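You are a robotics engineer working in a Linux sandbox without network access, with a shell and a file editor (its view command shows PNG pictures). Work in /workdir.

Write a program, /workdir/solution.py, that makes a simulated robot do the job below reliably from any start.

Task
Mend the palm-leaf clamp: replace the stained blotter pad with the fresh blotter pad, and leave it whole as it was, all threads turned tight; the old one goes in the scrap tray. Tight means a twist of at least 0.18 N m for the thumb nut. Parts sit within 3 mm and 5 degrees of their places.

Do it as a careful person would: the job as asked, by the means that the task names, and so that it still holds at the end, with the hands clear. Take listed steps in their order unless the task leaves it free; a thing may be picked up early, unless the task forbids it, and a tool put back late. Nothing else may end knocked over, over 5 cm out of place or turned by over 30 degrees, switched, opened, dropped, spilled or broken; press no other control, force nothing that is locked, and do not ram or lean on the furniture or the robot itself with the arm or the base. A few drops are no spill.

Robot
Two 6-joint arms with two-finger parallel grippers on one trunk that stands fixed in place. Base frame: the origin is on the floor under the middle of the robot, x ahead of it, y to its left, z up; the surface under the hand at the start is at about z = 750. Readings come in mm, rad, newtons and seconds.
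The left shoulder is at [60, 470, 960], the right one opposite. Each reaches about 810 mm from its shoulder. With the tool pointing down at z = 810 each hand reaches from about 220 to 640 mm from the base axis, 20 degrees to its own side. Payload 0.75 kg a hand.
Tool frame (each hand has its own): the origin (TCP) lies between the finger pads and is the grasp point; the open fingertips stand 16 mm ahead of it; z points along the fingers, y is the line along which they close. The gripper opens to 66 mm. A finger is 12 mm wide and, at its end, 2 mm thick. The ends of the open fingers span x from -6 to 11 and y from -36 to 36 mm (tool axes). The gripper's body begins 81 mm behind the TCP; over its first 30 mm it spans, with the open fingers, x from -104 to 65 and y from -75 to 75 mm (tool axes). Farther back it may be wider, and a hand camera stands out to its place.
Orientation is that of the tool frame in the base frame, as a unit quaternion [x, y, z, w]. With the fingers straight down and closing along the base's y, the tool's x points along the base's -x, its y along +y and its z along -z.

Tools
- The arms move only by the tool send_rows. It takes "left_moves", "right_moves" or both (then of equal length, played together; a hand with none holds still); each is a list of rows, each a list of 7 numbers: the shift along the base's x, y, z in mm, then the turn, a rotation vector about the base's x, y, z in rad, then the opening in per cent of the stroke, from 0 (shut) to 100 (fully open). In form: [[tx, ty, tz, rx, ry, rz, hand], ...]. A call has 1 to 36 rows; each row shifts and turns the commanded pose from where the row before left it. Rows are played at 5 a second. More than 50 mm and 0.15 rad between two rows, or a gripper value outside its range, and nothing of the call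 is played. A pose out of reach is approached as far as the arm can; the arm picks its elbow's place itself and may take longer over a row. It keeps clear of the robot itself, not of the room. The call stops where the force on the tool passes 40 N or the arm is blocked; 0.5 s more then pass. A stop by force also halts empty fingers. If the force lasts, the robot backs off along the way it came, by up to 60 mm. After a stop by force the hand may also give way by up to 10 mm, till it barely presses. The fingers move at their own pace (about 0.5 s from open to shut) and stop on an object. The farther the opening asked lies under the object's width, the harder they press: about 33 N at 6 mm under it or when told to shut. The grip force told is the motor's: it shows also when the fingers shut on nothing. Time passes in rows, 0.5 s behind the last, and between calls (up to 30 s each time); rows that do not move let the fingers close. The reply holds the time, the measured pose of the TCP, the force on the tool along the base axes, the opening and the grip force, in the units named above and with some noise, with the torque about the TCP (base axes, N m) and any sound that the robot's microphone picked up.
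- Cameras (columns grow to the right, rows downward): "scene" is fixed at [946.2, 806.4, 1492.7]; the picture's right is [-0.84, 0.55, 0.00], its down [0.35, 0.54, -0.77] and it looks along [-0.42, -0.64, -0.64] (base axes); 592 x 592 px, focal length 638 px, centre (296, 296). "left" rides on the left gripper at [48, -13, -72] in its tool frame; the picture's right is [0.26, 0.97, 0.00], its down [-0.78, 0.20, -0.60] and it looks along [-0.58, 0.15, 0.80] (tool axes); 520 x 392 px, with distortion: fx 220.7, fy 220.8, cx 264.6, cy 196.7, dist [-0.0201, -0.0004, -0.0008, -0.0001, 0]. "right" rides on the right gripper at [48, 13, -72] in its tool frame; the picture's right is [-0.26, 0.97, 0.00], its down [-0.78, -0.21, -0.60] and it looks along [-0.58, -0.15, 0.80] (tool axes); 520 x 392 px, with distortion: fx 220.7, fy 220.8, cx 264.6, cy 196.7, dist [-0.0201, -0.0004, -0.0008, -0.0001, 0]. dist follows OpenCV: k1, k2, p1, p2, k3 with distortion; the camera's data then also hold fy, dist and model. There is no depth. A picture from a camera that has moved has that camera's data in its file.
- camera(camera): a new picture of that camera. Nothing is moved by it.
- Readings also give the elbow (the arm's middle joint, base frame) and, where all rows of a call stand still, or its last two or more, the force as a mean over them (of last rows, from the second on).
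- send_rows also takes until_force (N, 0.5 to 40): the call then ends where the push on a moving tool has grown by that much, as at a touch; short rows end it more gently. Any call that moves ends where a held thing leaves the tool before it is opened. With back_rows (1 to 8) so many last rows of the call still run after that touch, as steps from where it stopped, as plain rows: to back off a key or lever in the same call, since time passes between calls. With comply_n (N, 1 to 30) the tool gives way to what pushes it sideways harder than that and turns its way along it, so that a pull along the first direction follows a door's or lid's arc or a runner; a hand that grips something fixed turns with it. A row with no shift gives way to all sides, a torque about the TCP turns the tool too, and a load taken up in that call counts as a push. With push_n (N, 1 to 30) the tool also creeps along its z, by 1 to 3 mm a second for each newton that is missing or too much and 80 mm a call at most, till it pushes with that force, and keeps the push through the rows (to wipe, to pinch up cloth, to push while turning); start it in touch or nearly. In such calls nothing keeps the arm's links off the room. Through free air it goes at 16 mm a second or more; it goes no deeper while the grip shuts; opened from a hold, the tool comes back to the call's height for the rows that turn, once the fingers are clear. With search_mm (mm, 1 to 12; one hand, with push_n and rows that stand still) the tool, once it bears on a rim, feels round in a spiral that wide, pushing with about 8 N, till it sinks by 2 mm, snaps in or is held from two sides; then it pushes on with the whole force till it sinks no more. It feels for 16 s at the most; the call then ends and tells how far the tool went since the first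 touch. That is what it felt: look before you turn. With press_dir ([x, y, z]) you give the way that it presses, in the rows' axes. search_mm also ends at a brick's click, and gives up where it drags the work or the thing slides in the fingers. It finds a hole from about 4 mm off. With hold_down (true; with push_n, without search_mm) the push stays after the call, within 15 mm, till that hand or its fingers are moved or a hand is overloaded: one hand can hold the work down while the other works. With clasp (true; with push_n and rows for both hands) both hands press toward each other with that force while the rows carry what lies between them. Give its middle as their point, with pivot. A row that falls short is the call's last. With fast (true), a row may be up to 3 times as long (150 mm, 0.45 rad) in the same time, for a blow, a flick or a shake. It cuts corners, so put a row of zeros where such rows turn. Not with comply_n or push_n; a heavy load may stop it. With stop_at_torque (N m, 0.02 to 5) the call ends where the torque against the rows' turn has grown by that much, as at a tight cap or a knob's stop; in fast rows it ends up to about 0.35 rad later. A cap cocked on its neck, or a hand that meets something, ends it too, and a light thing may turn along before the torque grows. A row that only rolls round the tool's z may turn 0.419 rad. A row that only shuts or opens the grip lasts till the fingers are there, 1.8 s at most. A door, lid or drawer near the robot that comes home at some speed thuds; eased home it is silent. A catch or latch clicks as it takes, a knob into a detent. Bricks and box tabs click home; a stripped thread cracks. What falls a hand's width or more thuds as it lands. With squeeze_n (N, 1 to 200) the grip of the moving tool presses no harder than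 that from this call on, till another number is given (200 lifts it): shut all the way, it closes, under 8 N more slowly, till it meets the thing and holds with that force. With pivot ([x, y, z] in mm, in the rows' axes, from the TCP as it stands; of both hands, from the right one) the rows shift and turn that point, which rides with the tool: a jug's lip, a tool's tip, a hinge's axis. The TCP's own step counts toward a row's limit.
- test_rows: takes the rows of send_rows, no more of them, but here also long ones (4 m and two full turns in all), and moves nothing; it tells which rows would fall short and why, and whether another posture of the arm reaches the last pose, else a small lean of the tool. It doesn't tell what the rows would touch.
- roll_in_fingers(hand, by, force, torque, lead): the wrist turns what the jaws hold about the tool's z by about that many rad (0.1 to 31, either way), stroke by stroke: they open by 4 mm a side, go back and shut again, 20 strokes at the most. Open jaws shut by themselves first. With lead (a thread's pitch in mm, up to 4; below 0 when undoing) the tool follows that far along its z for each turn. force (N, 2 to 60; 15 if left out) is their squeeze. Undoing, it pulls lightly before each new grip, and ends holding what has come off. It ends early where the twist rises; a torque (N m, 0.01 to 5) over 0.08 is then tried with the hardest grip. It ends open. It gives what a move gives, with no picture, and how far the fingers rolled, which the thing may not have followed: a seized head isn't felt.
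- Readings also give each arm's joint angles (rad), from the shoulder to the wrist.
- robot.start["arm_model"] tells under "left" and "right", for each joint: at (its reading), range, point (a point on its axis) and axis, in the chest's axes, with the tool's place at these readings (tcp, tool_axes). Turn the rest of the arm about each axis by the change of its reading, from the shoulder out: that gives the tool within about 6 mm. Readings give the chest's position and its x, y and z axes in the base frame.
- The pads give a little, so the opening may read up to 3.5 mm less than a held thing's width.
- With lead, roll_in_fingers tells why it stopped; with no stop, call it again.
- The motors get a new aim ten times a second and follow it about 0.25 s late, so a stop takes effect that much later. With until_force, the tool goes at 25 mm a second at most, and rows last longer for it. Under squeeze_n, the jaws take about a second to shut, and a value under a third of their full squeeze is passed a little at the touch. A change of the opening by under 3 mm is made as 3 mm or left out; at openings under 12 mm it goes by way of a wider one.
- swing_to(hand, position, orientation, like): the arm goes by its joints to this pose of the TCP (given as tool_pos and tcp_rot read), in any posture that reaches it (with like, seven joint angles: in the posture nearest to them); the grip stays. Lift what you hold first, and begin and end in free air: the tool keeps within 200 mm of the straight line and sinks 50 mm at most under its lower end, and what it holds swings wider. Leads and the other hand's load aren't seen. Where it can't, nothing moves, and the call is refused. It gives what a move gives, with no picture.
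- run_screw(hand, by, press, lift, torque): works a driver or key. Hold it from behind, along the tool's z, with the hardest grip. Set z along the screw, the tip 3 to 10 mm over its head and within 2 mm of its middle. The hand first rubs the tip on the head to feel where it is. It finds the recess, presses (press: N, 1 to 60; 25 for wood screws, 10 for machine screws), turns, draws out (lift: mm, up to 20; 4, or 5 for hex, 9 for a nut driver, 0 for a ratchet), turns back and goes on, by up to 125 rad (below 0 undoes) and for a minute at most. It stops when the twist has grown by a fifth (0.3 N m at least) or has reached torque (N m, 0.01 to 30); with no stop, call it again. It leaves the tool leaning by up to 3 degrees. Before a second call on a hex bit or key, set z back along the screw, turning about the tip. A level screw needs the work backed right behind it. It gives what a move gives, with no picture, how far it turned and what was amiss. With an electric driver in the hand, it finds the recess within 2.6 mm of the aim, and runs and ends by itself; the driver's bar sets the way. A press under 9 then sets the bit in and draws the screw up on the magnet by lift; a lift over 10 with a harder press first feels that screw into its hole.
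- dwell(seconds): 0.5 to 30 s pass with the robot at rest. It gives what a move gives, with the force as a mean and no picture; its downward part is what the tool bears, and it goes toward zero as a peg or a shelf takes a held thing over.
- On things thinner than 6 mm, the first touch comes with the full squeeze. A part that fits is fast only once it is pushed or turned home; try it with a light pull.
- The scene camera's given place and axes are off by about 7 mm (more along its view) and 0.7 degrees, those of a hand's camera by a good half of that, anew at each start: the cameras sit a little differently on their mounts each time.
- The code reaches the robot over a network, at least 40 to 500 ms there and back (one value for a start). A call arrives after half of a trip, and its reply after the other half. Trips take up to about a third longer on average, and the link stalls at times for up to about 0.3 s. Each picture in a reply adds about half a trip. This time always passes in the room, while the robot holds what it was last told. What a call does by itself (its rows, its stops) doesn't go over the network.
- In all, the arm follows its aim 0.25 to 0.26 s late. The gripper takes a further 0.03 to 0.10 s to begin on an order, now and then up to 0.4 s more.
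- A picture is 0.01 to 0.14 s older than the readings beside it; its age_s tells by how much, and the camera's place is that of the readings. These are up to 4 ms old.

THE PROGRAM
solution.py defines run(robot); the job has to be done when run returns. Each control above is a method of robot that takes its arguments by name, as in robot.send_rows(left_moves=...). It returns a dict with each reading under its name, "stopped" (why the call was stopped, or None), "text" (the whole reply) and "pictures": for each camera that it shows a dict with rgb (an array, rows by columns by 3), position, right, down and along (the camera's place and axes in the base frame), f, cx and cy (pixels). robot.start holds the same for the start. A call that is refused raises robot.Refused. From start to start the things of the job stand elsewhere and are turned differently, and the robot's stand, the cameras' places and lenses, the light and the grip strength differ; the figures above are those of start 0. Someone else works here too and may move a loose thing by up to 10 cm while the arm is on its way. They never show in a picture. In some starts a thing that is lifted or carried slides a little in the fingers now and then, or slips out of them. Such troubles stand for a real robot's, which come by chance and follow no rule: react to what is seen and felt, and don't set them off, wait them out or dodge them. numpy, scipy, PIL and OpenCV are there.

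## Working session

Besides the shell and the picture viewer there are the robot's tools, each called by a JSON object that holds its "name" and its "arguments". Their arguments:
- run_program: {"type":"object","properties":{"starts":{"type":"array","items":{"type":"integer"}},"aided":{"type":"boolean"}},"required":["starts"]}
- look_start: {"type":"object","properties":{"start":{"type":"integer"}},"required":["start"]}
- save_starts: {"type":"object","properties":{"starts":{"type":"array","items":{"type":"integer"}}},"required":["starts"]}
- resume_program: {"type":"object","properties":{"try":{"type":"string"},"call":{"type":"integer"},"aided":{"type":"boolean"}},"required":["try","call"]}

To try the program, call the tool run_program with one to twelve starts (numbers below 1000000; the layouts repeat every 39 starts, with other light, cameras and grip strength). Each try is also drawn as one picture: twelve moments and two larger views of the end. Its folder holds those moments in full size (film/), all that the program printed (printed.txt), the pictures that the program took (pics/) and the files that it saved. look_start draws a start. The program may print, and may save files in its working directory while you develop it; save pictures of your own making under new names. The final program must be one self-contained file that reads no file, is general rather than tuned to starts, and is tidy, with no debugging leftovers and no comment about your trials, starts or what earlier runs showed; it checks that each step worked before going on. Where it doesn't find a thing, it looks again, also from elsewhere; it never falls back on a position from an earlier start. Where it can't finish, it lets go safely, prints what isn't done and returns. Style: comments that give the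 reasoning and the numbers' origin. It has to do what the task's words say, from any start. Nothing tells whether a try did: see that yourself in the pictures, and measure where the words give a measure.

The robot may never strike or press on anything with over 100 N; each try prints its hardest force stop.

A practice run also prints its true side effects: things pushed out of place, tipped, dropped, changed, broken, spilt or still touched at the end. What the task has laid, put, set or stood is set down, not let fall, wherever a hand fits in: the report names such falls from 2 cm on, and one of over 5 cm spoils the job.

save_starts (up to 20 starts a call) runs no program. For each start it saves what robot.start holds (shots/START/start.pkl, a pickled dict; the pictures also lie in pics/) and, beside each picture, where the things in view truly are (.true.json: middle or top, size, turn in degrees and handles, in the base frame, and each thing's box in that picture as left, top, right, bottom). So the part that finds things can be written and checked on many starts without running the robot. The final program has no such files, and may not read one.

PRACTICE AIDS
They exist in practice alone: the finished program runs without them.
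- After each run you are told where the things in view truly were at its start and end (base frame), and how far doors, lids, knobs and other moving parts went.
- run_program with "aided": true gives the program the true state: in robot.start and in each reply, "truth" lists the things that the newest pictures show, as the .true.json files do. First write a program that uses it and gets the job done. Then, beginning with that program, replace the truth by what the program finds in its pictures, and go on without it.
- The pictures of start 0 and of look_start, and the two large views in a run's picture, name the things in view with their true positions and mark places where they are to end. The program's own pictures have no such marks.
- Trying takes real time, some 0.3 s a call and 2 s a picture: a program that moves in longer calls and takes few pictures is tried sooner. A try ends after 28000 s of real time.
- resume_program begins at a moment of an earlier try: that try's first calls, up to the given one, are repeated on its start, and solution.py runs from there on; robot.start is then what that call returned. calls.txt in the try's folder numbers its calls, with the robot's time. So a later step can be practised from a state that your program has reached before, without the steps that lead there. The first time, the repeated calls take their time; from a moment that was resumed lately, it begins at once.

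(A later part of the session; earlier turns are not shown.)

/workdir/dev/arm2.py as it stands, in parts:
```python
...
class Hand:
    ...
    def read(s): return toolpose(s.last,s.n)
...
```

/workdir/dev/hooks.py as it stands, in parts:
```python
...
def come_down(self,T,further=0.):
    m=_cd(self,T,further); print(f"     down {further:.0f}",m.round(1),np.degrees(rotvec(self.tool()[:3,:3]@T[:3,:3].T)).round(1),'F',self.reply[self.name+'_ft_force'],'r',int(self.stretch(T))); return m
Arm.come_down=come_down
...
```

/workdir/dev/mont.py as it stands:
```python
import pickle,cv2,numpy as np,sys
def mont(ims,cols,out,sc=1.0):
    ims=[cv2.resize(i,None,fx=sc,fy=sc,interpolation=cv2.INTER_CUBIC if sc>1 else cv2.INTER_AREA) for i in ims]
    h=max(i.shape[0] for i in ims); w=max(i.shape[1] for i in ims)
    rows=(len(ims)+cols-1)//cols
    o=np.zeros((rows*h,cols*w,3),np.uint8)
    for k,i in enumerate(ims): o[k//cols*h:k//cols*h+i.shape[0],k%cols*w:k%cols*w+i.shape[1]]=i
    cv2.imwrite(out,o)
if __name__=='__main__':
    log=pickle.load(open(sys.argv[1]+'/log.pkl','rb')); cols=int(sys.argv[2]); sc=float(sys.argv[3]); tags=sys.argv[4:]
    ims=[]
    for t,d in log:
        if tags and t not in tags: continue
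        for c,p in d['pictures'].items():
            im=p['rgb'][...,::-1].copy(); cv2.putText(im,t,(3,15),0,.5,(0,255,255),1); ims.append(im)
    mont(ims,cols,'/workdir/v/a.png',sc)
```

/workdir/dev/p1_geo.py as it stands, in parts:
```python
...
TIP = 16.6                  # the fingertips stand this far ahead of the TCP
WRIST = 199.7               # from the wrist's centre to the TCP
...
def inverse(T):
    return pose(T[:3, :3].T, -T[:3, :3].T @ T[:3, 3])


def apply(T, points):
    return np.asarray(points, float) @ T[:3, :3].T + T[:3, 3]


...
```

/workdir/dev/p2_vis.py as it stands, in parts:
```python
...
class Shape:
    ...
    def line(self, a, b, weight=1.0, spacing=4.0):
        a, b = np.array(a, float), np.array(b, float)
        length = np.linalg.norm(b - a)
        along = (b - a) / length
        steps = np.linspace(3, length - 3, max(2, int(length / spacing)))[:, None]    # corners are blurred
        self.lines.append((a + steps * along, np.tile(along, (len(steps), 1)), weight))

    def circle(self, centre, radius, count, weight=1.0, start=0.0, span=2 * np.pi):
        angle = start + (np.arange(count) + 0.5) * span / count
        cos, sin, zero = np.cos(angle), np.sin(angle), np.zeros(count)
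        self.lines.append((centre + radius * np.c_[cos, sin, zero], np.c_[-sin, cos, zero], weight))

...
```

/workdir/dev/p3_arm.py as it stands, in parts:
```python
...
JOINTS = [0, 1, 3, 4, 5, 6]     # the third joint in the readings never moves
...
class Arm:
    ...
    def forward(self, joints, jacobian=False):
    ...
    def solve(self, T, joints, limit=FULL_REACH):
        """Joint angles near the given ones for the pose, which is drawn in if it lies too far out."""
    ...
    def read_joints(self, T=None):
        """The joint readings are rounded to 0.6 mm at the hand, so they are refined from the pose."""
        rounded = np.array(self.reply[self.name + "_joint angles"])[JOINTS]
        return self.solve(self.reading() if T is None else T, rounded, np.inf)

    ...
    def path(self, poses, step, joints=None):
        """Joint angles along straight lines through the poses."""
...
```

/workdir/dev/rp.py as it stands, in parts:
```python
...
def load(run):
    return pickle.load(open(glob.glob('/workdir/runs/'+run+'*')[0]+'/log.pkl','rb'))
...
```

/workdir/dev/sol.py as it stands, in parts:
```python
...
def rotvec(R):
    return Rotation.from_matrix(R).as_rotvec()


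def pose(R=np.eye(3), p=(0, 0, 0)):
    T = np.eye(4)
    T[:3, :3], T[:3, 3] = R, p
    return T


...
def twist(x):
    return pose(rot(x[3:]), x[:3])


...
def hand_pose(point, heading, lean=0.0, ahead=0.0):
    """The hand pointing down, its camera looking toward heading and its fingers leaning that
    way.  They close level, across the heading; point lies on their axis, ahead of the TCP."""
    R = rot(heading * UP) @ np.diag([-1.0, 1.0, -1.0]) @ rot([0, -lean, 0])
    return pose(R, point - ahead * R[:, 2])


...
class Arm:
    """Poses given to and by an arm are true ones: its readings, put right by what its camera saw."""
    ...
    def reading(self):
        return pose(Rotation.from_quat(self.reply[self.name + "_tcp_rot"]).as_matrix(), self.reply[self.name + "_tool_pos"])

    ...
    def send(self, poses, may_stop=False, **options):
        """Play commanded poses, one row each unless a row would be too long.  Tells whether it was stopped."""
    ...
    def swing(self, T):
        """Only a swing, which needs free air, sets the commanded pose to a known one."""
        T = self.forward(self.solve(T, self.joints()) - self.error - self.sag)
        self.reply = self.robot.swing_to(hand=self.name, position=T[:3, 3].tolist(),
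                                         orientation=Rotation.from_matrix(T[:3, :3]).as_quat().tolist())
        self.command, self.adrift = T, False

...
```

View /workdir/v/a.png

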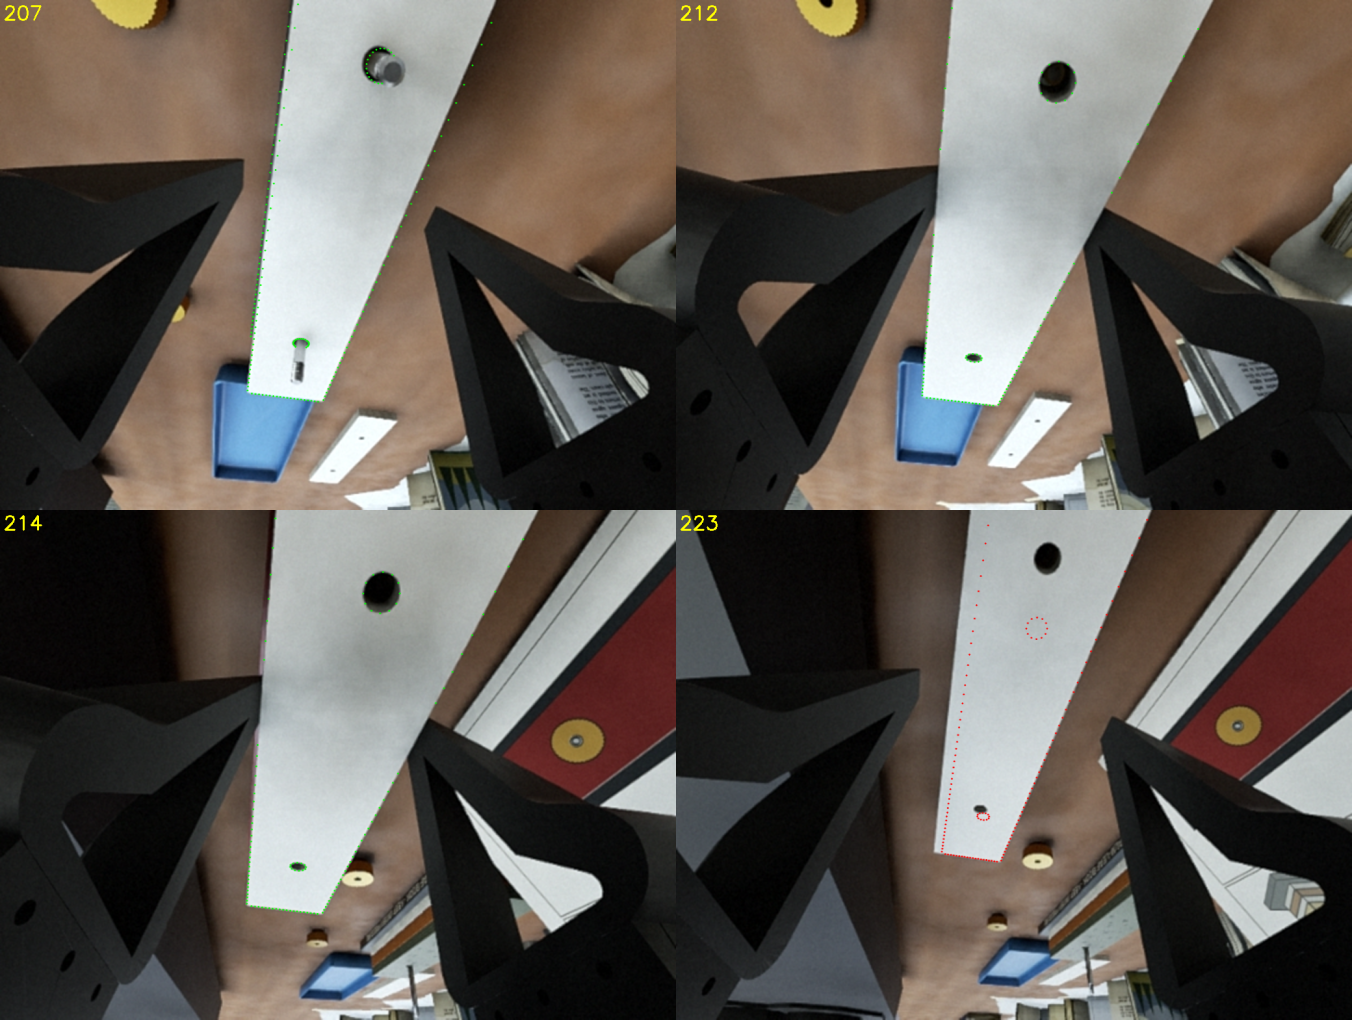

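```bash
cd /workdir && python - <<'E'
import sys; sys.path.insert(0,'/workdir/dev')
from rp import *
for run in ['022_start1/','022_start11','022_start16']:
  last=None
  for e in pickle.load(open('/workdir/runs/'+run+'/log.pkl','rb')):
    if e['kind']=='hold':
        a,t=pickle.loads(e['state'])
        if last!='hold':
            tip=lambda H: apply(inverse(H),(4,0,TIP))[2]
            print(run,e['n'],t.name,'tip over underside: at grip %.1f seen %.1f'%(tip(a.hold),tip(e['hold'])),'sag',(1000*a.sag).round(0))
    last=e['kind'] if e['kind']=='hold' or pickle.loads(e['state'])[0].held is None else last
E
sed -n '/#542 t=984.7/,/STEP screw the right/p' runs/022_start1/printed.txt | cut -c1-150
```

```text
022_start1/ 124 left nut tip over underside: at grip 5.4 seen 5.9 sag [ 1. 12.  5.  1.  3.  4.]
022_start1/ 247 right nut tip over underside: at grip 5.5 seen 5.8 sag [-1. 27. -8.  1. 10.  5.]
022_start1/ 267 board tip over underside: at grip 2.5 seen 2.6 sag [-2. 21.  0. -3.  0.  1.]
022_start1/ 287 top pad tip over underside: at grip 1.7 seen 1.8 sag [-2. 23.  2.  0.  2.  3.]
022_start1/ 307 pale bundle tip over underside: at grip 2.4 seen 2.5 sag [ 3. 21.  4. -5. -1. 10.]
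022_start1/ 326 stained pad tip over underside: at grip 3.5 seen 3.4 sag [-1. 22.  2.  3. -3.  3.]
022_start1/ 353 stained pad tip over underside: at grip 3.3 seen 3.3 sag [-1. 16. 13.  1. -6.  1.]
022_start1/ 377 fresh pad tip over underside: at grip 3.4 seen 3.2 sag [ -2.   9.  26.  -2. -13.  -1.]
022_start1/ 406 fresh pad tip over underside: at grip 2.3 seen 2.5 sag [ 1. 20.  7. -2. -2.  9.]
022_start1/ 437 pale bundle tip over underside: at grip 1.6 seen 2.1 sag [ 2. 11. -0.  5. 13.  4.]
022_start1/ 469 top pad tip over underside: at grip 3.3 seen 3.5 sag [ 4. 10.  5.  7.  7.  7.]
022_start1/ 498 board tip over underside: at grip 3.5 seen 3.8 sag [ 6. 10.  6.  3.  5. 11.]
022_start1/ 525 left nut tip over underside: at grip 5.5 seen 5.9 sag [ 5. 10. 10.  3.  3.  8.]
022_start11 89 left nut tip over underside: at grip 4.9 seen 5.7 sag [ 2. 14.  8. -1. -5.  1.]
022_start11 209 right nut tip over underside: at grip 6.2 seen 7.0 sag [ 2. 24.  0. -6.  4.  2.]
022_start11 229 board tip over underside: at grip 3.0 seen 3.1 sag [-1. 22. -1. -3.  2.  1.]
022_start11 249 top pad tip over underside: at grip 4.6 seen 4.3 sag [-3. 21.  8.  0. -7.  1.]
022_start11 269 pale bundle tip over underside: at grip 3.8 seen 3.9 sag [ 1. 19.  7. -5. -6.  4.]
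022_start11 288 stained pad tip over underside: at grip 2.2 seen 1.9 sag [-1. 18.  7. -3. -2.  3.]
022_start11 308 stained pad tip over underside: at grip 3.7 seen 3.7 sag [-0. 17. 11. -2. -5. -0.]
022_start11 331 fresh pad tip over underside: at grip 5.3 seen 5.4 sag [-2. 22.  8. -1.  3. -2.]
022_start11 358 fresh pad tip over underside: at grip 3.1 seen 2.9 sag [  1.  10.  28.  -8. -19.   1.]
022_start11 388 pale bundle tip over underside: at grip 3.6 seen 3.6 sag [ -1.  12.  18.  -8. -18.   7.]
022_start16 92 left nut tip over underside: at grip 5.8 seen 6.1 sag [-2. 13. 17. -1. -7.  5.]
022_start16 166 right nut tip over underside: at grip 7.4 seen 5.6 sag [ 1. 20.  5. -2.  4. -2.]
022_start16 188 board tip over underside: at grip 2.1 seen 1.6 sag [  0.   8.  35.  -3. -16.   2.]
022_start16 212 top pad tip over underside: at grip -1.0 seen -0.9 sag [ -1.   8.  32.   1. -12.   6.]
#542 t=984.7 tighten ['left', 'left nut']
     sweep [ 0.7 -3.6 -1.6] [-0.2  0.3  0. ] F [3.7, -3.0, -1.7] Mz 0.05 gap 25.4
     sweep [-2.5 -1.  -2.4] [0.6 1.  0.2] F [-3.9, 0.9, 0.4] Mz 0.07 gap 25.4
     sweep [-2.4 -0.5 -2.1] [ 0.7  1.1 -0.1] F [-0.6, 0.0, 0.4] Mz 0.03 gap 25.4
     sweep [-0.  -0.3 -3.3] [ 0.2  0.4 -0.3] F [8.7, -7.1, -2.0] Mz -0.02 gap 49.2
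     sweep [ 0.2  0.4 -3.3] [0.1 0.5 0.2] F [9.8, -5.8, -0.9] Mz 0.02 gap 25.1
     sweep [ 0.1 -0.1 -2.8] [0.2 0.3 0.5] F [6.2, -5.3, -1.6] Mz 0.0 gap 25.1
     sweep [-0.1 -0.2 -2.6] [0.2 0.3 0.4] F [4.7, -5.0, -3.4] Mz 0.03 gap 25.1
     sweep [-0.3  0.3 -3. ] [ 0.2  0.3 -0.2] F [8.4, -6.1, -1.9] Mz 0.03 gap 50.2
     sweep [-0.   0.7 -2.9] [0.  0.4 0.4] F [2.9, -2.6, -3.7] Mz -0.01 gap 25.1
     sweep [-0.   0.  -2.3] [0.2 0.1 0.5] F [2.1, -2.2, -4.5] Mz 0.06 gap 25.1
     sweep [-0.1 -0.2 -2.1] [0.2 0.1 0.4] F [0.1, -1.0, -5.5] Mz 0.02 gap 25.1
     sweep [-1.4  0.5 -2.2] [ 0.3  0.5 -0.2] F [9.8, -7.4, -3.0] Mz 0.02 gap 49.2
  #560 see l left nut  [(47, 0.78)] OK [455.4 178.6 840. ] 0.0 true [457.0, 181.0, 848.0] -111.0 0 err [ 0.41  0.   -0.15 -0.33  0.1  -0.9 ] 0.0s
     sweep [-1.   2.  -1.5] [0.1 0.5 0.7] F [-2.7, 1.8, -8.2] Mz 0.0 gap 25.1
     sweep [-3.   0.9 -1.9] [0.5 0.8 0.5] F [-2.5, 1.4, -7.7] Mz 0.04 gap 25.1
     sweep [-2.9  0.6 -1.6] [0.4 0.7 0.6] F [-2.4, 1.5, -2.3] Mz 0.09 gap 25.1
     sweep [ 0.8 -0.6  0.2] [-0.1  0.  -0.1] F [9.6, -7.1, -2.0] Mz 0.06 gap 50.2
     sweep [-2.4 -4.3  0.1] [-0.2  0.   0.5] F [1.7, -2.6, -2.0] Mz 0.03 gap 25.1
     sweep [-6.8 -3.8  0.3] [0.2 1.1 0.1] F [-2.0, -1.1, -0.1] Mz 0.09 gap 25.1
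     sweep [-6.1  0.2  1.2] [0.8 1.2 0.5] F [-2.4, -0.2, 2.1] Mz 0.08 gap 25.1
     sweep [0.5 0.1 1.9] [-0.  -0.1  0.3] F [5.6, -3.6, -2.0] Mz 0.04 gap 49.2
     sweep [-2.4 -4.1  1.6] [-0.4 -0.1  0.3] F [4.0, -4.7, -0.3] Mz 0.04 gap 25.1
     sweep [-6.7 -3.6  1.9] [0. 1. 0.] F [-5.5, 2.5, 0.8] Mz 0.11 gap 25.1
     sweep [-5.5  0.4  2.5] [0.4 1.  0.5] F [-7.2, 4.2, 3.7] Mz 0.06 gap 25.1
     sweep [0.2 0.4 2.6] [-0.1 -0.3 -0.4] F [-0.1, -0.1, -1.9] Mz -0.04 gap 50.2
  #579 see l left nut  [(46, 0.77)] OK [450.7 179.4 838.2] 0.0 true [452.0, 181.0, 846.0] 68.0 0 err [ 0.41 -0.   -0.15 -0.34  0.1  -0.9 ] 0.0s
     sweep [ 2.8 -4.   3.4] [-1.  -0.5  0.7] F [12.7, -9.7, 0.7] Mz 0.05 gap 25.1
     sweep [-1.8 -4.6  2.4] [-0.6  0.2  0.6] F [-0.1, -1.8, 1.1] Mz 0.09 gap 25.1
     sweep [-4.  -1.3  2.5] [0.4 0.8 0.7] F [-2.7, 1.7, -0.1] Mz 0.08 gap 25.1
     sweep [-4.2 -0.8  2.6] [0.4 0.8 0.7] F [-5.5, 1.7, -0.1] Mz 0.12 gap 25.1
     sweep [ 0.  -0.8  1.4] [-0.1 -0.2  0. ] F [1.9, -1.1, -1.4] Mz -0.01 gap 49.2
     sweep [ 0.1 -0.2  1.4] [-0.2 -0.1  0.5] F [-1.1, -0.1, 0.3] Mz 0.04 gap 25.1
     sweep [-0.2 -0.4  1.1] [-0.3  0.1  0.5] F [-2.1, 0.7, -1.3] Mz 0.02 gap 25.1
     sweep [-0.1 -0.5  1.2] [-0.1  0.2  0.8] F [-4.0, 3.8, -1.5] Mz 0.04 gap 25.1
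     sweep [-0.1 -0.5  1.3] [-0.   0.2  0.5] F [-4.8, 3.5, -3.5] Mz 0.08 gap 25.1
     sweep [-0.3  0.1 -1.5] [-0.1  0.1 -0.1] F [9.0, -6.3, -1.9] Mz -0.02 gap 50.2
     sweep [-0.4  0.6 -1.5] [-0.1  0.2  0.5] F [0.2, -0.9, -3.7] Mz 0.03 gap 25.1
     sweep [-1.6  1.1 -1.4] [0.1 0.5 0.8] F [-1.9, 0.9, -4.1] Mz 0.06 gap 25.1
     sweep [-1.5  0.6 -1.3] [0.4 0.5 0.8] F [-4.8, 3.2, -5.4] Mz 0.09 gap 25.1
     sweep [-1.4  0.3 -1.4] [0.4 0.5 0.5] F [-3.9, 3.2, -5.6] Mz 0.03 gap 25.1
     sweep [ 0.3  0.4 -1.1] [0.2 0.2 0.2] F [9.6, -6.2, -3.0] Mz 0.05 gap 49.2
  #601 see l left nut  [(47, 0.78)] OK [448.2 179.9 837.1] -0.0 true [450.0, 182.0, 845.0] -111.0 0 err [ 0.42 -0.01 -0.16 -0.34  0.1  -0.9 ] 0.0s
     sweep [ 1.3 -1.7 -1. ] [-0.4 -0.2  1. ] F [8.8, -8.0, -1.7] Mz 0.12 gap 25.1
     sweep [-0.3 -1.9 -1.3] [-0.3  0.2  2.2] F [6.4, -5.6, -0.3] Mz 0.3 gap 25.1
=== #608 t=1089.0 STEP screw the right nut tight
```

```bash
cd /workdir && cat > dev/an7.py <<'E'
import sys; sys.path.insert(0,'/workdir/dev')
from rp import *
import matplotlib; matplotlib.use('Agg'); import matplotlib.pyplot as plt
runs=['018_start0','020_start0','021_start0','022_start1','022_start11','022_start16','022_start22']
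fig,ax=plt.subplots(2,6,figsize=(20,8))
for run in runs:
  D={'left':[], 'right':[]}
  for e in pickle.load(open('/workdir/runs/'+run+'/log.pkl','rb')):
    a,t=pickle.loads(e['state'])
    if a.adrift or a.held is not None: continue
    q=a.read_joints(); c=a.solve(a.command,q,np.inf); T,J=a.forward(q,True)
    W=np.r_[a.reply[a.name+'_ft_force'],1000*np.array(a.reply[a.name+'_moment'])]
    tau=J.T@W/1000
    # gravity levers: a unit weight at the wrist, and at the tool
    w=T[:3,3]-WRIST*T[:3,2]; g1=J.T@np.r_[0,0,-1,np.cross(w-T[:3,3],[0,0,-1])]/1000; g1[3:]=0
    g2=J.T@np.r_[0,0,-1,0,0,0]/1000
    D[a.name].append((q-c,tau,g1,g2))
  for n,d in D.items():
    if len(d)<12: continue
    lag,tau,g1,g2=(np.array(x) for x in zip(*d)); out=[]
    for j in range(6):
        A=np.c_[tau[:,j],np.ones(len(d)),g2[:,j]] if j in(1,2,4) else np.c_[tau[:,j],np.ones(len(d))]
        x=np.linalg.lstsq(A,lag[:,j],rcond=None)[0]; r=lag[:,j]-A@x
        out.append(f"kp {1/x[0]:6.1f} b {1000*x[1]:5.1f}"+(f" g {1000*x[2]:5.0f}" if len(x)>2 else '')+f" r {1000*r.std():.1f}")
        ax[0,j].plot(tau[:,j],1000*lag[:,j],'.',ms=3); ax[1,j].plot(tau[:,j],1000*(lag[:,j]-A[:,1:]@x[1:]),'.',ms=3)
    print(run,n[0],len(d),' | '.join(out))
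plt.tight_layout(); plt.savefig('/workdir/v/a.png',dpi=80)
E
python dev/an7.py
```

```text
Traceback (most recent call last):
  File "/workdir/dev/an7.py", line 3, in <module>
    import matplotlib; matplotlib.use('Agg'); import matplotlib.pyplot as plt
    ^^^^^^^^^^^^^^^^^
ModuleNotFoundError: No module named 'matplotlib'
```

```bash
cd /workdir && cat > dev/plot.py <<'E'
import cv2,numpy as np
COL=[(255,0,0),(0,160,0),(0,0,255),(200,160,0),(200,0,200),(0,160,220),(90,90,90),(0,0,0),(120,200,120),(255,150,150)]
def scatter(series,title='',w=280,h=280):
    im=np.full((h,w,3),255,'u1'); P=np.vstack([np.c_[x,y] for x,y in series]); lo,hi=P.min(0),P.max(0); sp=hi-lo+1e-9
    f=lambda x,y:(int(10+(x-lo[0])/sp[0]*(w-20)),int(h-15-(y-lo[1])/sp[1]*(h-35)))
    cv2.line(im,f(0,lo[1]),f(0,hi[1]),(200,200,200)); cv2.line(im,f(lo[0],0),f(hi[0],0),(200,200,200))
    for k,(x,y) in enumerate(series):
        for a,b in zip(x,y): cv2.circle(im,f(a,b),1,COL[k%10],-1)
    cv2.putText(im,f'{title} x {lo[0]:.2f}..{hi[0]:.2f} y {lo[1]:.1f}..{hi[1]:.1f}',(2,12),0,.38,(0,0,0),1); return im
E
python - <<'E'
s=open('/workdir/dev/an7.py').read()
s=s.replace("import matplotlib; matplotlib.use('Agg'); import matplotlib.pyplot as plt","from plot import scatter").replace("fig,ax=plt.subplots(2,6,figsize=(20,8))","S=[[] for _ in range(12)]")
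s=s.replace("ax[0,j].plot(tau[:,j],1000*lag[:,j],'.',ms=3); ax[1,j].plot(tau[:,j],1000*(lag[:,j]-A[:,1:]@x[1:]),'.',ms=3)","S[j].append((tau[:,j],1000*lag[:,j])); S[6+j].append((tau[:,j],1000*(lag[:,j]-A[:,1:]@x[1:])))")
s=s.replace("plt.tight_layout(); plt.savefig('/workdir/v/a.png',dpi=80)","mont([scatter(s,f'j{k%6}') for k,s in enumerate(S)],6,'/workdir/v/a.png')")
open('/workdir/dev/an7.py','w').write(s)
E
python dev/an7.py
```

```text
018_start0 l 32 kp  474.4 b   0.4 r 2.2 | kp  223.6 b  36.5 g   -42 r 9.8 | kp  962.4 b  -0.2 g     5 r 8.6 | kp  200.9 b  -2.0 r 3.3 | kp  914.8 b   2.2 g  -202 r 5.7 | kp   21.9 b   0.0 r 4.8
020_start0 l 25 kp -4638.1 b  -2.6 r 2.3 | kp  137.8 b   9.4 g    52 r 6.9 | kp  391.0 b  -5.9 g   -28 r 5.8 | kp   58.5 b  -0.8 r 2.3 | kp -2595.6 b  12.9 g -1319 r 6.1 | kp   22.5 b  -8.8 r 4.9
021_start0 l 18 kp 6840.0 b  -4.4 r 1.5 | kp 1398.1 b -23.3 g   105 r 7.1 | kp 26884.7 b  54.6 g  -257 r 6.8 | kp   82.4 b   1.8 r 4.2 | kp  587.2 b   2.4 g   547 r 5.0 | kp   26.2 b -15.0 r 3.5
022_start1 l 65 kp  355.5 b   1.4 r 2.3 | kp  169.5 b   5.2 g    16 r 8.8 | kp  605.6 b   6.0 g   -18 r 9.1 | kp  401.4 b  -0.3 r 3.6 | kp -1100.9 b   5.4 g  -128 r 7.8 | kp   30.9 b   5.6 r 4.3
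022_start11 l 43 kp  292.5 b  -0.3 r 2.1 | kp  212.5 b  28.7 g   -37 r 8.5 | kp 3084.0 b   6.0 g    15 r 10.2 | kp  146.1 b  -3.2 r 3.3 | kp  629.5 b  -5.6 g  -152 r 7.3 | kp  301.8 b   1.2 r 4.3
022_start16 l 17 kp  303.0 b  -2.3 r 4.1 | kp  584.5 b  20.1 g   -25 r 9.4 | kp  300.4 b  50.5 g  -121 r 11.9 | kp  167.9 b  -0.0 r 3.0 | kp -856.9 b  -3.7 g   311 r 7.7 | kp   56.1 b   1.4 r 4.4
022_start22 l 12 kp  458.9 b  -0.3 r 3.1 | kp  445.9 b  27.9 g   -20 r 12.3 | kp  443.9 b  -5.1 g    36 r 6.2 | kp   86.9 b  -1.2 r 2.6 | kp -1420.8 b   1.5 g  -155 r 4.1 | kp    7.2 b   0.1 r 3.5
022_start22 r 13 kp  587.9 b  -1.0 r 2.0 | kp -9788.4 b -16.9 g    59 r 5.4 | kp  271.4 b -46.0 g   155 r 5.5 | kp  288.1 b  -0.1 r 1.8 | kp -640.7 b   8.2 g  -401 r 4.2 | kp  -13.4 b  -4.4 r 3.2
```

View /workdir/v/a.png

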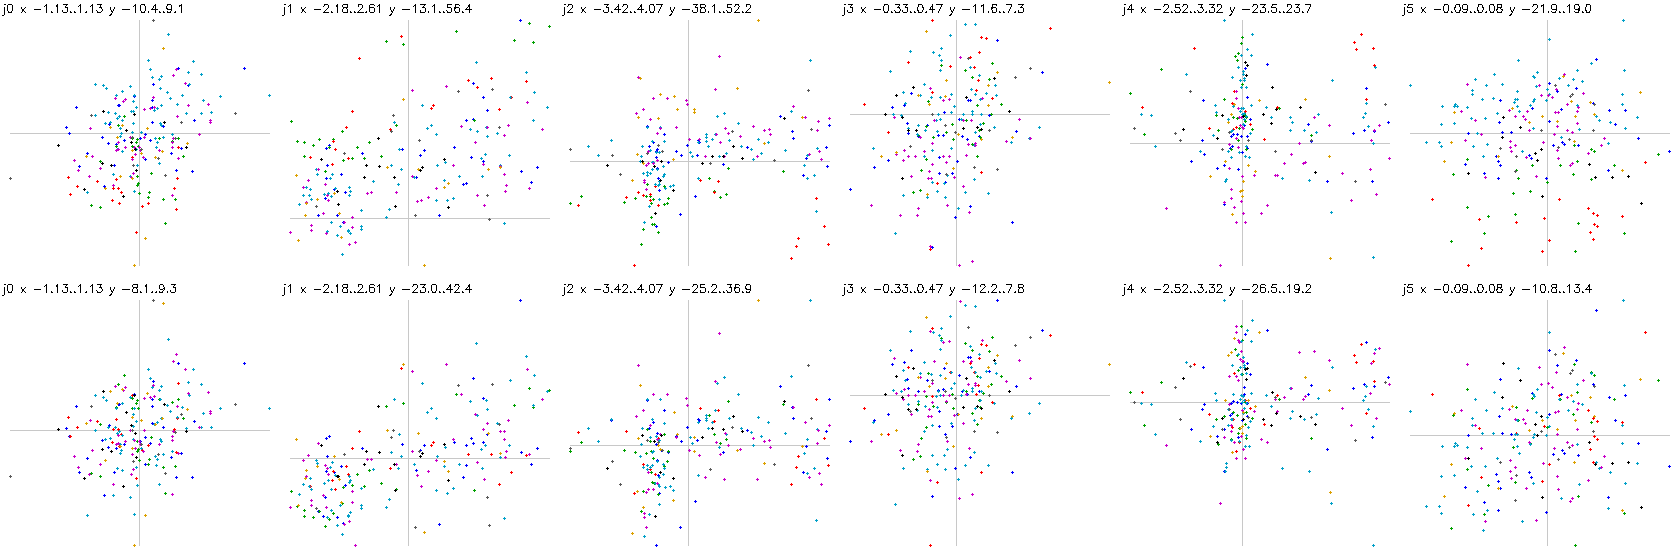

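```bash
cd /workdir && cat > dev/x2.py <<'E'
def run(robot):
    import pickle
    arm=Arm(robot,'left'); A=hand_pose((380,150,1000),-1.0); out=[]
    def rows(r):
        for k in range(0,len(r),36): arm.reply=robot.send_rows(left_moves=[list(map(float,x))+[100] for x in r[k:k+36]])
    def probe(tag):
        r=[[0,0,10,0,0,.1]]*2+[[0,0,-5,0,0,-.05]]*4+[[0]*6]*3
        rows(r); T=arm.reading(); print(tag,(T[:3,3]-A[:3,3]).round(2),(1000*rotvec(T[:3,:3]@A[:3,:3].T)).round(1))
    arm.swing(A); probe('a'); probe('a')
    for d in (0.04,0.004,0.0004):
        # 40 small rows out that rounding would lose, one row back
        arm.swing(A)
        rows([[d,0,0,0,0,0]]*70+[[-70*d,0,0,0,0,0]]); probe(f'shift {d}')
        if d<0.01: break
    for d in (0.004,0.0004,0.00004):
        arm.swing(A)
        rows([[0,0,0,0,0,d]]*70+[[0,0,0,0,0,-70*d]]); probe(f'turn {d}')
    # composition order: a closed loop under left multiplication
    arm.swing(A); rng=np.random.default_rng(0); P=[A@twist(np.r_[rng.normal(0,6,3),rng.normal(0,.04,3)]) for _ in range(140)]
    arm.command=A; arm.send(P+[A]); probe('loop')
    arm.swing(A)
    for ax in (np.array([0,0,1.]),np.array([.7,-.7,0]),np.array([.7,.7,0])):
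        for s in [2]*6+[-2]*12+[2]*6:
            arm.send([pose(p=s*ax)@arm.command]); out.append((arm.command,arm.reading(),arm.reply['left_ft_force'],arm.reply['left_moment'],arm.reply['left_joint angles']))
    arm.robot=None; arm.reply={k:v for k,v in arm.reply.items() if k.startswith('left')}
    pickle.dump((arm.__dict__,out),open('out.pkl','wb'))
E
cat dev/sol.py dev/x2.py > solution.py
```

```text
(no output)
```

{"name": "run_program", "arguments": {"starts": [0], "aided": true}}

```text
start 0: the program ran to its end; ended at 227 s after 103 calls; force stops 0; side effects: none; picture: runs/023_start0/film.png
truly, at the start (base frame, mm): blotter pad middle [410.0, 65.0, 770.0], turned -90.0 degrees; dark leaf bundle middle [410.0, 65.0, 781.0], turned -90.0 degrees; fresh blotter pad middle [494.0, -174.0, 755.0], turned -91.0 degrees; pale leaf bundle middle [410.0, 65.0, 804.0], turned -90.0 degrees; blotter pad middle [410.0, 65.0, 816.0], turned -90.0 degrees; clamp board middle [410.0, 65.0, 829.0], turned -90.0 degrees; thumb nut middle [410.0, 130.0, 845.0], turned -90.0 degrees; thumb nut middle [410.0, 0.0, 845.0], turned -90.0 degrees; stained blotter pad middle [410.0, 65.0, 793.0], turned -90.0 degrees; scrap top [380.0, -275.0, 754.0], turned -90.0 degrees; clamp bed middle [410.0, 65.0, 797.0], turned -90.0 degrees; leaflet middle [428.0, 453.0, 883.0], turned -91.0 degrees; scrap tray middle [380.0, -275.0, 761.0], turned -90.0 degrees; fanned book middle [680.0, -12.0, 853.0], turned -71.0 degrees; toppled book middle [718.0, 175.0, 765.0], turned -174.0 degrees
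truly, at the end (base frame, mm): blotter pad middle [410.0, 65.0, 770.0], turned -90.0 degrees; dark leaf bundle middle [410.0, 65.0, 781.0], turned -90.0 degrees; fresh blotter pad middle [494.0, -174.0, 755.0], turned -91.0 degrees; pale leaf bundle middle [410.0, 65.0, 804.0], turned -90.0 degrees; blotter pad middle [410.0, 65.0, 816.0], turned -90.0 degrees; clamp board middle [410.0, 65.0, 829.0], turned -90.0 degrees; thumb nut middle [410.0, 130.0, 845.0], turned -90.0 degrees; thumb nut middle [410.0, 0.0, 845.0], turned -90.0 degrees; stained blotter pad middle [410.0, 65.0, 793.0], turned -90.0 degrees; scrap top [380.0, -275.0, 754.0], turned -90.0 degrees; clamp bed middle [410.0, 65.0, 797.0], turned -90.0 degrees; scrap tray middle [380.0, -275.0, 761.0], turned -90.0 degrees; leaflet middle [428.0, 453.0, 883.0], turned -91.0 degrees; fanned book middle [680.0, -12.0, 853.0], turned -71.0 degrees; toppled book middle [718.0, 175.0, 765.0], turned -174.0 degrees
a [0.8 0.4 5.6] [ -4.  -11.5  10.1]
a [ 0.2 -0.1  4.3] [ -4.  -11.5  14.6]
shift 0.04 [-2.6 -0.9  2. ] [-2.9 -5.3  5.6]
shift 0.004 [-0.3  0.2  2.5] [-2.9 -5.3  8.3]
turn 0.004 [ 0.2 -0.4  3.1] [-3.8 -7.   5.6]
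turn 0.0004 [ 0.3 -0.7  4. ] [-4.6 -4.3  5.6]
turn 4e-05 [ 1.1 -0.5  4.9] [-2.1 -8.  10.1]
loop [1.2 0.1 4.4] [-6.5 -7.8 10.1]
```

```bash
cd /workdir
cat > dev/an8.py <<'E'
import sys; sys.path.insert(0,'/workdir/dev')
from rp import *
from plot import scatter
d,out=pickle.load(open('/workdir/runs/023_start0/out.pkl','rb')); a=Arm.__new__(Arm); a.__dict__=d
L=[];Tau=[]
for C,T,F,M,q in out:
    q=a.solve(T,np.array(q)[JOINTS],np.inf); c=a.solve(C,q,np.inf); _,J=a.forward(q,True)
    tau=J.T@np.r_[F,1000*np.array(M)]/1000; L.append(1000*(q-c)); Tau.append(tau)
    print((C[:3,3]-out[0][0][:3,3]).round(1),(T[:3,3]-C[:3,3]).round(1),F,M,(1000*(q-c)).round(0),tau.round(2))
L=np.array(L);Tau=np.array(Tau)
E
python dev/an8.py
```

```text
[0. 0. 0.] [ 0.1  0.6 -7. ] [-2.7, 2.6, -1.2] [-0.18, -0.06, 0.04] [-2. 10.  8.  1. -4.  4.] [-0.01  0.21  1.02  0.1   0.58  0.04]
[0. 0. 2.] [-0.8  1.4 -9.1] [-4.8, 5.1, -3.2] [-0.22, -0.12, 0.03] [-1. 11. 13. -1. -4.  5.] [-0.13  0.9   2.27  0.03  1.16  0.03]
[0. 0. 4.] [-0.9  1.7 -9.3] [-5.0, 4.4, -3.5] [-0.2, -0.14, -0.01] [-1. 10. 16. -1. -5.  4.] [ 0.19  1.04  2.27  0.13  1.09 -0.01]
[0. 0. 6.] [-0.7  1.3 -9.9] [-5.3, 5.5, -3.5] [-0.23, -0.14, 0.01] [-1. 12. 15. -1. -6.  5.] [-0.08  0.96  2.45  0.04  1.27  0.01]
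[0. 0. 8.] [ -0.6   1.3 -10.1] [-5.5, 4.5, -3.1] [-0.24, -0.1, -0.03] [-1. 12. 16. -1. -7.  5.] [ 0.34  0.81  2.22  0.24  1.17 -0.03]
[ 0.  0. 10.] [ -0.8   1.3 -10.6] [-4.8, 4.5, -2.9] [-0.2, -0.12, 0.02] [-0. 11. 18. -1. -9.  5.] [0.07 0.75 2.06 0.1  1.09 0.02]
[0. 0. 8.] [-0.7  1.2 -8.4] [-2.1, 2.5, 0.3] [0.02, 0.09, 0.03] [-0. 11. 11. -1. -1.  5.] [-0.16 -0.22  0.69 -0.01  0.73  0.03]
[0. 0. 6.] [-0.3  0.6 -7. ] [3.6, -3.3, 2.9] [0.14, 0.24, 0.01] [-1. 12.  5.  0.  1.  5.] [-0.1  -0.8  -1.65  0.03 -0.71  0.01]
[0. 0. 4.] [-0.1  0.4 -5.3] [3.0, -3.3, 2.9] [0.14, 0.18, 0.0] [-0. 11.  0. -0.  5.  5.] [ 0.1  -0.87 -1.61  0.07 -0.67 -0.  ]
[0. 0. 2.] [-0.3  0.8 -6.2] [3.4, -2.6, 3.3] [0.12, 0.21, -0.02] [-1. 12.  3.  0.  4.  4.] [-0.23 -1.06 -1.68 -0.05 -0.62 -0.02]
[0. 0. 0.] [ 0.1  0.3 -5.8] [3.3, -3.3, 2.8] [0.13, 0.2, -0.05] [-1. 13.  0. -0.  4.  5.] [ 0.05 -0.82 -1.63  0.05 -0.7  -0.05]
[ 0.  0. -2.] [-0.3  0.9 -6.4] [1.7, -2.5, 2.2] [0.19, 0.2, 0.03] [-1. 12.  4.  0.  3.  2.] [ 0.23 -0.59 -1.04  0.12 -0.32  0.03]
[ 0.  0. -4.] [-0.7  1.  -7.2] [3.1, -3.6, 2.1] [0.16, 0.19, 0.03] [-1. 11.  8.  0. -0.  3.] [ 0.13 -0.51 -1.45  0.09 -0.7   0.03]
[ 0.  0. -6.] [-0.5  0.8 -6.2] [3.5, -2.9, 3.4] [0.13, 0.19, 0.04] [-0. 10.  5. -0.  1.  3.] [-0.23 -1.14 -1.82 -0.04 -0.68  0.04]
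[ 0.  0. -8.] [-0.4  0.8 -5.2] [2.3, -2.3, 3.9] [0.18, 0.2, 0.02] [ 0. 11.  1. -2.  5.  4.] [-0.02 -1.37 -1.64  0.01 -0.39  0.02]
[  0.   0. -10.] [-0.6  0.6 -4.7] [2.3, -2.1, 3.2] [0.17, 0.17, 0.03] [ 0.  9.  2. -1.  3.  4.] [-0.09 -1.09 -1.43 -0.03 -0.39  0.03]
[  0.   0. -12.] [-0.4  0.7 -4.5] [2.4, -1.2, 2.8] [0.15, 0.19, 0.04] [ 0.  8.  3. -1.  2.  4.] [-0.42 -0.94 -1.19 -0.14 -0.27  0.04]
[  0.   0. -14.] [-0.3  0.6 -3.7] [2.2, -1.6, 2.8] [0.17, 0.18, 0.02] [ 0.  8.  0. -1.  4.  4.] [-0.21 -0.93 -1.22 -0.08 -0.3   0.02]
[  0.   0. -12.] [-0.3  0.6 -5.9] [-0.1, 1.6, -0.1] [-0.11, -0.03, 0.0] [ 0.  9.  7. -1. -3.  4.] [-0.48 -0.09  0.21 -0.15  0.14  0.  ]
[  0.   0. -10.] [-0.9  1.1 -8.1] [-4.4, 4.1, -2.0] [-0.2, -0.09, 0.03] [-0.  9. 13. -0. -6.  3.] [0.06 0.5  1.79 0.12 1.   0.03]
[ 0.  0. -8.] [-1.4  1.8 -9.1] [-4.6, 4.8, -2.1] [-0.21, -0.15, 0.0] [-0. 10. 16. -1. -5.  3.] [-0.07  0.47  1.91  0.02  1.07  0.  ]
[ 0.  0. -6.] [-1.1  1.4 -8.9] [-5.1, 6.0, -3.5] [-0.19, -0.14, 0.02] [-0. 11. 13. -1. -3.  4.] [-0.31  1.06  2.61 -0.09  1.34  0.02]
[ 0.  0. -4.] [-1.3  1.7 -9.6] [-4.7, 4.6, -3.0] [-0.18, -0.17, 0.01] [ 0. 12. 14. -2. -3.  4.] [0.02 0.86 2.14 0.03 1.07 0.01]
[ 0.  0. -2.] [ -1.5   1.8 -10.4] [-4.5, 4.4, -3.6] [-0.19, -0.16, 0.02] [ 0. 12. 16. -2. -3.  4.] [0.01 1.13 2.25 0.04 1.01 0.02]
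[ 1.4 -1.4 -2. ] [-1.4  1.9 -6.4] [-6.7, 6.3, -3.0] [-0.2, -0.16, -0.02] [ 0.  4. 15. -3. -4.  4.] [ 0.14  0.71  2.69  0.09  1.59 -0.02]
[ 2.8 -2.8 -2. ] [-1.5  2.  -7.1] [-7.6, 7.0, -3.6] [-0.2, -0.16, -0.02] [ 0.  3. 18. -3. -7.  4.] [ 0.2   0.95  3.12  0.12  1.81 -0.02]
[ 4.2 -4.2 -2. ] [-1.4  1.9 -6.8] [-7.5, 6.8, -3.1] [-0.2, -0.15, 0.02] [ 0.  4. 17. -3. -5.  4.] [0.2  0.74 2.92 0.14 1.78 0.02]
[ 5.6 -5.6 -2. ] [-1.7  2.2 -6.8] [-6.5, 7.0, -2.2] [-0.21, -0.17, 0.0] [ 0.  2. 19. -3. -6.  4.] [-0.17  0.34  2.49 -0.04  1.64  0.  ]
[ 7. -7. -2.] [-1.7  2.1 -6.4] [-7.1, 8.1, -3.3] [-0.17, -0.16, 0.0] [ 1.  2. 18. -3. -5.  4.] [-0.33  0.83  3.1  -0.13  1.92  0.  ]
[ 8.4 -8.4 -2. ] [-1.4  1.9 -7.4] [-7.6, 6.2, -3.2] [-0.18, -0.16, 0.0] [ 0.  4. 19. -3. -7.  4.] [0.45 0.83 2.85 0.22 1.71 0.  ]
[ 7. -7. -2.] [-0.1  0.6 -7.7] [2.9, -3.3, 2.8] [0.03, 0.09, -0.03] [-0. 14.  5. -2.  1.  5.] [ 0.16 -1.03 -1.71  0.09 -0.79 -0.03]
[ 5.6 -5.6 -2. ] [  0.1   0.2 -10. ] [5.0, -4.6, 2.6] [0.17, 0.21, 0.02] [ 0. 20.  2. -2.  3.  4.] [-0.15 -0.66 -2.   -0.03 -1.09  0.02]
[ 4.2 -4.2 -2. ] [ -0.2   0.7 -14.6] [8.5, -8.6, 1.6] [0.22, 0.2, 0.02] [-0. 27.  7. -1.  1.  3.] [ 0.02 -0.02 -2.89  0.   -2.11  0.02]
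[ 2.8 -2.8 -2. ] [  0.3   0.  -14.8] [9.4, -8.9, 1.8] [0.18, 0.22, 0.03] [-0. 32.  1. -0.  5.  5.] [-0.18 -0.1  -3.17 -0.04 -2.3   0.03]
[ 1.4 -1.4 -2. ] [ -0.1   0.3 -14.4] [8.8, -9.0, 1.2] [0.15, 0.14, 0.03] [ 0. 28.  5. -1.  2.  4.] [ 0.04  0.1  -3.    0.02 -2.31  0.03]
[ 0.  0. -2.] [  0.6  -0.3 -15. ] [8.9, -8.4, 1.2] [0.14, 0.18, 0.03] [-0. 32.  2. -1.  2.  3.] [-0.18  0.1  -2.92 -0.04 -2.21  0.03]
[-1.4  1.4 -2. ] [  0.5   0.  -14. ] [8.6, -7.9, 2.2] [0.16, 0.13, 0.01] [ 0. 31. -0. -3.  5.  4.] [-0.22 -0.38 -3.11 -0.12 -2.12  0.01]
[-2.8  2.8 -2. ] [  0.9  -0.4 -14.4] [8.4, -7.8, 1.8] [0.17, 0.18, 0.02] [-0. 33. -1. -1.  4.  3.] [-0.2  -0.16 -2.91 -0.08 -2.04  0.02]
[-4.2  4.2 -2. ] [  0.8  -0.4 -14.6] [8.9, -9.4, 1.4] [0.18, 0.16, -0.01] [ 1. 33. -1. -3.  4.  4.] [ 0.18  0.06 -3.16  0.05 -2.34 -0.01]
[-5.6  5.6 -2. ] [  0.9  -0.6 -14.7] [8.6, -8.5, 1.9] [0.16, 0.18, 0.0] [-0. 33. -1. -1.  3.  3.] [-0.02 -0.19 -3.12 -0.   -2.17 -0.  ]
[-7.  7. -2.] [  0.5  -0.1 -14.1] [9.2, -7.9, 1.5] [0.16, 0.14, -0.01] [-0. 31.  1. -1.  3.  3.] [-0.39 -0.03 -3.04 -0.2  -2.2  -0.01]
[-8.4  8.4 -2. ] [  1.   -0.5 -14.3] [8.4, -8.8, 2.9] [0.18, 0.21, 0.0] [-0. 33. -2. -1.  4.  3.] [ 0.14 -0.58 -3.42  0.08 -2.15 -0.  ]
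[-7.  7. -2.] [ -0.7   1.1 -14.3] [1.5, -1.7, -2.6] [0.0, 0.07, -0.01] [ 1. 25. 10. -3.  0.  4.] [ 0.07  1.28  0.29  0.08 -0.41 -0.01]
[-5.6  5.6 -2. ] [ -1.2   1.1 -12. ] [-3.6, 3.1, -3.7] [-0.19, -0.13, 0.03] [ 0. 18. 13. -1. -2.  4.] [0.12 1.24 1.97 0.12 0.72 0.03]
[-4.2  4.2 -2. ] [-1.2  1.5 -9.1] [-4.9, 6.2, -3.9] [-0.17, -0.17, 0.02] [-0. 12. 12. -0. -2.  3.] [-0.44  1.18  2.72 -0.18  1.33  0.02]
[-2.8  2.8 -2. ] [-1.5  1.6 -6.3] [-6.2, 6.2, -3.2] [-0.21, -0.16, 0.0] [-0.  5. 13. -0. -2.  3.] [-0.01  0.79  2.67  0.04  1.49  0.  ]
[-1.4  1.4 -2. ] [-1.7  1.8 -5.9] [-6.8, 6.2, -2.9] [-0.17, -0.18, 0.01] [-0.  4. 13. -0. -1.  3.] [0.17 0.66 2.68 0.08 1.59 0.01]
[ 0.  0. -2.] [-1.6  1.8 -6.3] [-7.1, 6.0, -3.3] [-0.17, -0.14, -0.02] [-0.  5. 14. -0. -2.  3.] [ 0.36  0.87  2.84  0.18  1.64 -0.02]
[ 1.4  1.4 -2. ] [-2.7  0.4 -6.2] [-5.2, 5.0, -1.9] [-0.08, -0.05, 0.03] [ 5.  4. 14. -3. -3.  8.] [0.03 0.46 2.09 0.05 1.35 0.03]
[ 2.8  2.8 -2. ] [-2.9 -0.1 -6.1] [-5.1, 5.8, -2.4] [-0.08, -0.04, 0.02] [ 6.  5. 13. -3. -3.  9.] [-0.26  0.67  2.36 -0.07  1.46  0.02]
[ 4.2  4.2 -2. ] [-2.6  0.2 -6. ] [-4.9, 4.4, -2.0] [-0.1, -0.08, 0.03] [ 5.  5. 12. -3. -2.  8.] [0.1  0.49 1.94 0.08 1.19 0.03]
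[ 5.6  5.6 -2. ] [-2.2  0.4 -6.1] [-6.3, 4.2, -0.5] [-0.05, -0.04, 0.01] [ 4.  7. 10. -3.  0.  7.] [ 0.61 -0.16  1.74  0.28  1.42  0.01]
[ 7.  7. -2.] [-2.8 -0.1 -6.1] [-2.6, 1.2, 0.6] [0.01, 0.0, -0.01] [ 6.  7. 10. -3.  0.  8.] [ 0.43 -0.38  0.43  0.18  0.55 -0.01]
[ 8.4  8.4 -2. ] [-2.1  0.3 -6.2] [-5.0, 4.7, -1.6] [-0.04, -0.02, 0.03] [ 4.  7.  9. -3.  0.  7.] [-0.01  0.39  1.97  0.03  1.33  0.03]
[ 7.  7. -2.] [-0.6  1.7 -6.2] [-5.2, 5.4, -2.9] [-0.15, -0.18, 0.0] [-1.  8.  9. -3.  0.  2.] [-0.15  0.76  2.31 -0.08  1.27  0.  ]
[ 5.6  5.6 -2. ] [-0.2  2.1 -6.1] [-6.0, 5.4, -2.2] [-0.04, -0.04, -0.05] [-2.  8.  8. -2.  1. -1.] [ 0.16  0.59  2.4   0.05  1.56 -0.05]
[ 4.2  4.2 -2. ] [-0.3  2.  -6. ] [-2.6, 1.6, 0.4] [0.01, 0.0, -0.03] [-2.  6. 11. -1. -2.  0.] [ 0.33 -0.3   0.55  0.12  0.6  -0.03]
[ 2.8  2.8 -2. ] [ 0.2  2.2 -6. ] [-1.9, 1.7, -0.1] [0.02, 0.01, -0.04] [-3.  9.  7. -2.  1. -0.] [ 0.09 -0.04  0.62  0.01  0.53 -0.04]
[ 1.4  1.4 -2. ] [ 0.   2.3 -6.3] [-1.5, 1.7, 0.3] [0.01, 0.0, -0.03] [-3.  8.  9. -2.  0.  0.] [-0.04 -0.23  0.42 -0.04  0.46 -0.03]
[ 0.  0. -2.] [ 0.1  2.2 -6.2] [-1.2, 0.9, 0.8] [0.04, 0.03, -0.01] [-3.  8.  8. -2.  1. -2.] [ 0.1  -0.38  0.14  0.03  0.35 -0.01]
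[-1.4 -1.4 -2. ] [-0.8  1.3 -6.4] [-2.1, 2.1, -0.4] [0.01, 0.01, 0.01] [ 0.  8.  9. -2. -0.  1.] [-0.01  0.07  0.8   0.    0.61  0.01]
[-2.8 -2.8 -2. ] [-0.7  1.5 -6.5] [-1.3, 1.7, 1.4] [0.03, 0.03, -0.06] [-0.  8.  9. -2. -0.  1.] [-0.06 -0.68  0.1  -0.06  0.46 -0.06]
[-4.2 -4.2 -2. ] [-0.7  1.5 -6.3] [-2.3, 3.8, -0.9] [-0.11, -0.11, -0.04] [-0.  8.  9. -2.  0.  1.] [-0.42  0.07  1.08 -0.2   0.71 -0.04]
[-5.6 -5.6 -2. ] [-0.7  1.4 -6.2] [-0.9, 2.4, 0.1] [0.04, 0.08, -0.02] [-0.  8.  8. -2.  1.  1.] [-0.44 -0.06  0.58 -0.17  0.55 -0.02]
[-7. -7. -2.] [-0.6  1.4 -6.4] [-1.7, 1.8, 0.8] [0.02, 0.05, -0.05] [-0.  9.  8. -2.  0.  0.] [ 0.04 -0.42  0.36  0.01  0.54 -0.05]
[-8.4 -8.4 -2. ] [-0.5  1.7 -6.5] [-1.2, 2.2, 0.6] [0.03, 0.04, -0.03] [-1.  8.  9. -2. -0. -0.] [-0.26 -0.33  0.41 -0.12  0.53 -0.03]
[-7. -7. -2.] [-1.8  0.3 -6.6] [-4.9, 5.0, -1.4] [-0.2, -0.09, 0.01] [ 3.  8.  9. -2. -1.  4.] [0.03 0.13 1.77 0.1  1.19 0.01]
[-5.6 -5.6 -2. ] [-2.  -0.2 -6.4] [-4.5, 4.8, -1.5] [-0.08, -0.02, 0.02] [ 4.  9.  7. -2.  1.  7.] [-0.06  0.33  1.84  0.03  1.24  0.02]
[-4.2 -4.2 -2. ] [-2.   0.  -6.5] [-0.3, 0.2, 0.9] [0.06, 0.07, 0.02] [ 4.  9.  8. -2. -0.  8.] [ 0.01 -0.33 -0.1   0.02  0.16  0.02]
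[-2.8 -2.8 -2. ] [-1.7  0.  -6.9] [-0.4, 0.2, 1.2] [0.07, 0.09, 0.04] [ 4. 10.  8. -2. -1.  6.] [ 0.03 -0.45 -0.15  0.05  0.2   0.04]
[-1.4 -1.4 -2. ] [-2.3 -0.5 -6.9] [-2.3, 2.4, -0.1] [-0.07, -0.05, 0.05] [ 5.  9.  9. -2. -1.  8.] [-0.07 -0.18  0.69  0.01  0.58  0.05]
[ 0.  0. -2.] [-2.1 -0.5 -6.8] [-0.8, 1.2, -0.3] [-0.04, -0.06, 0.02] [ 5. 10.  8. -2. -1.  8.] [-0.15  0.01  0.34 -0.07  0.21  0.02]
```

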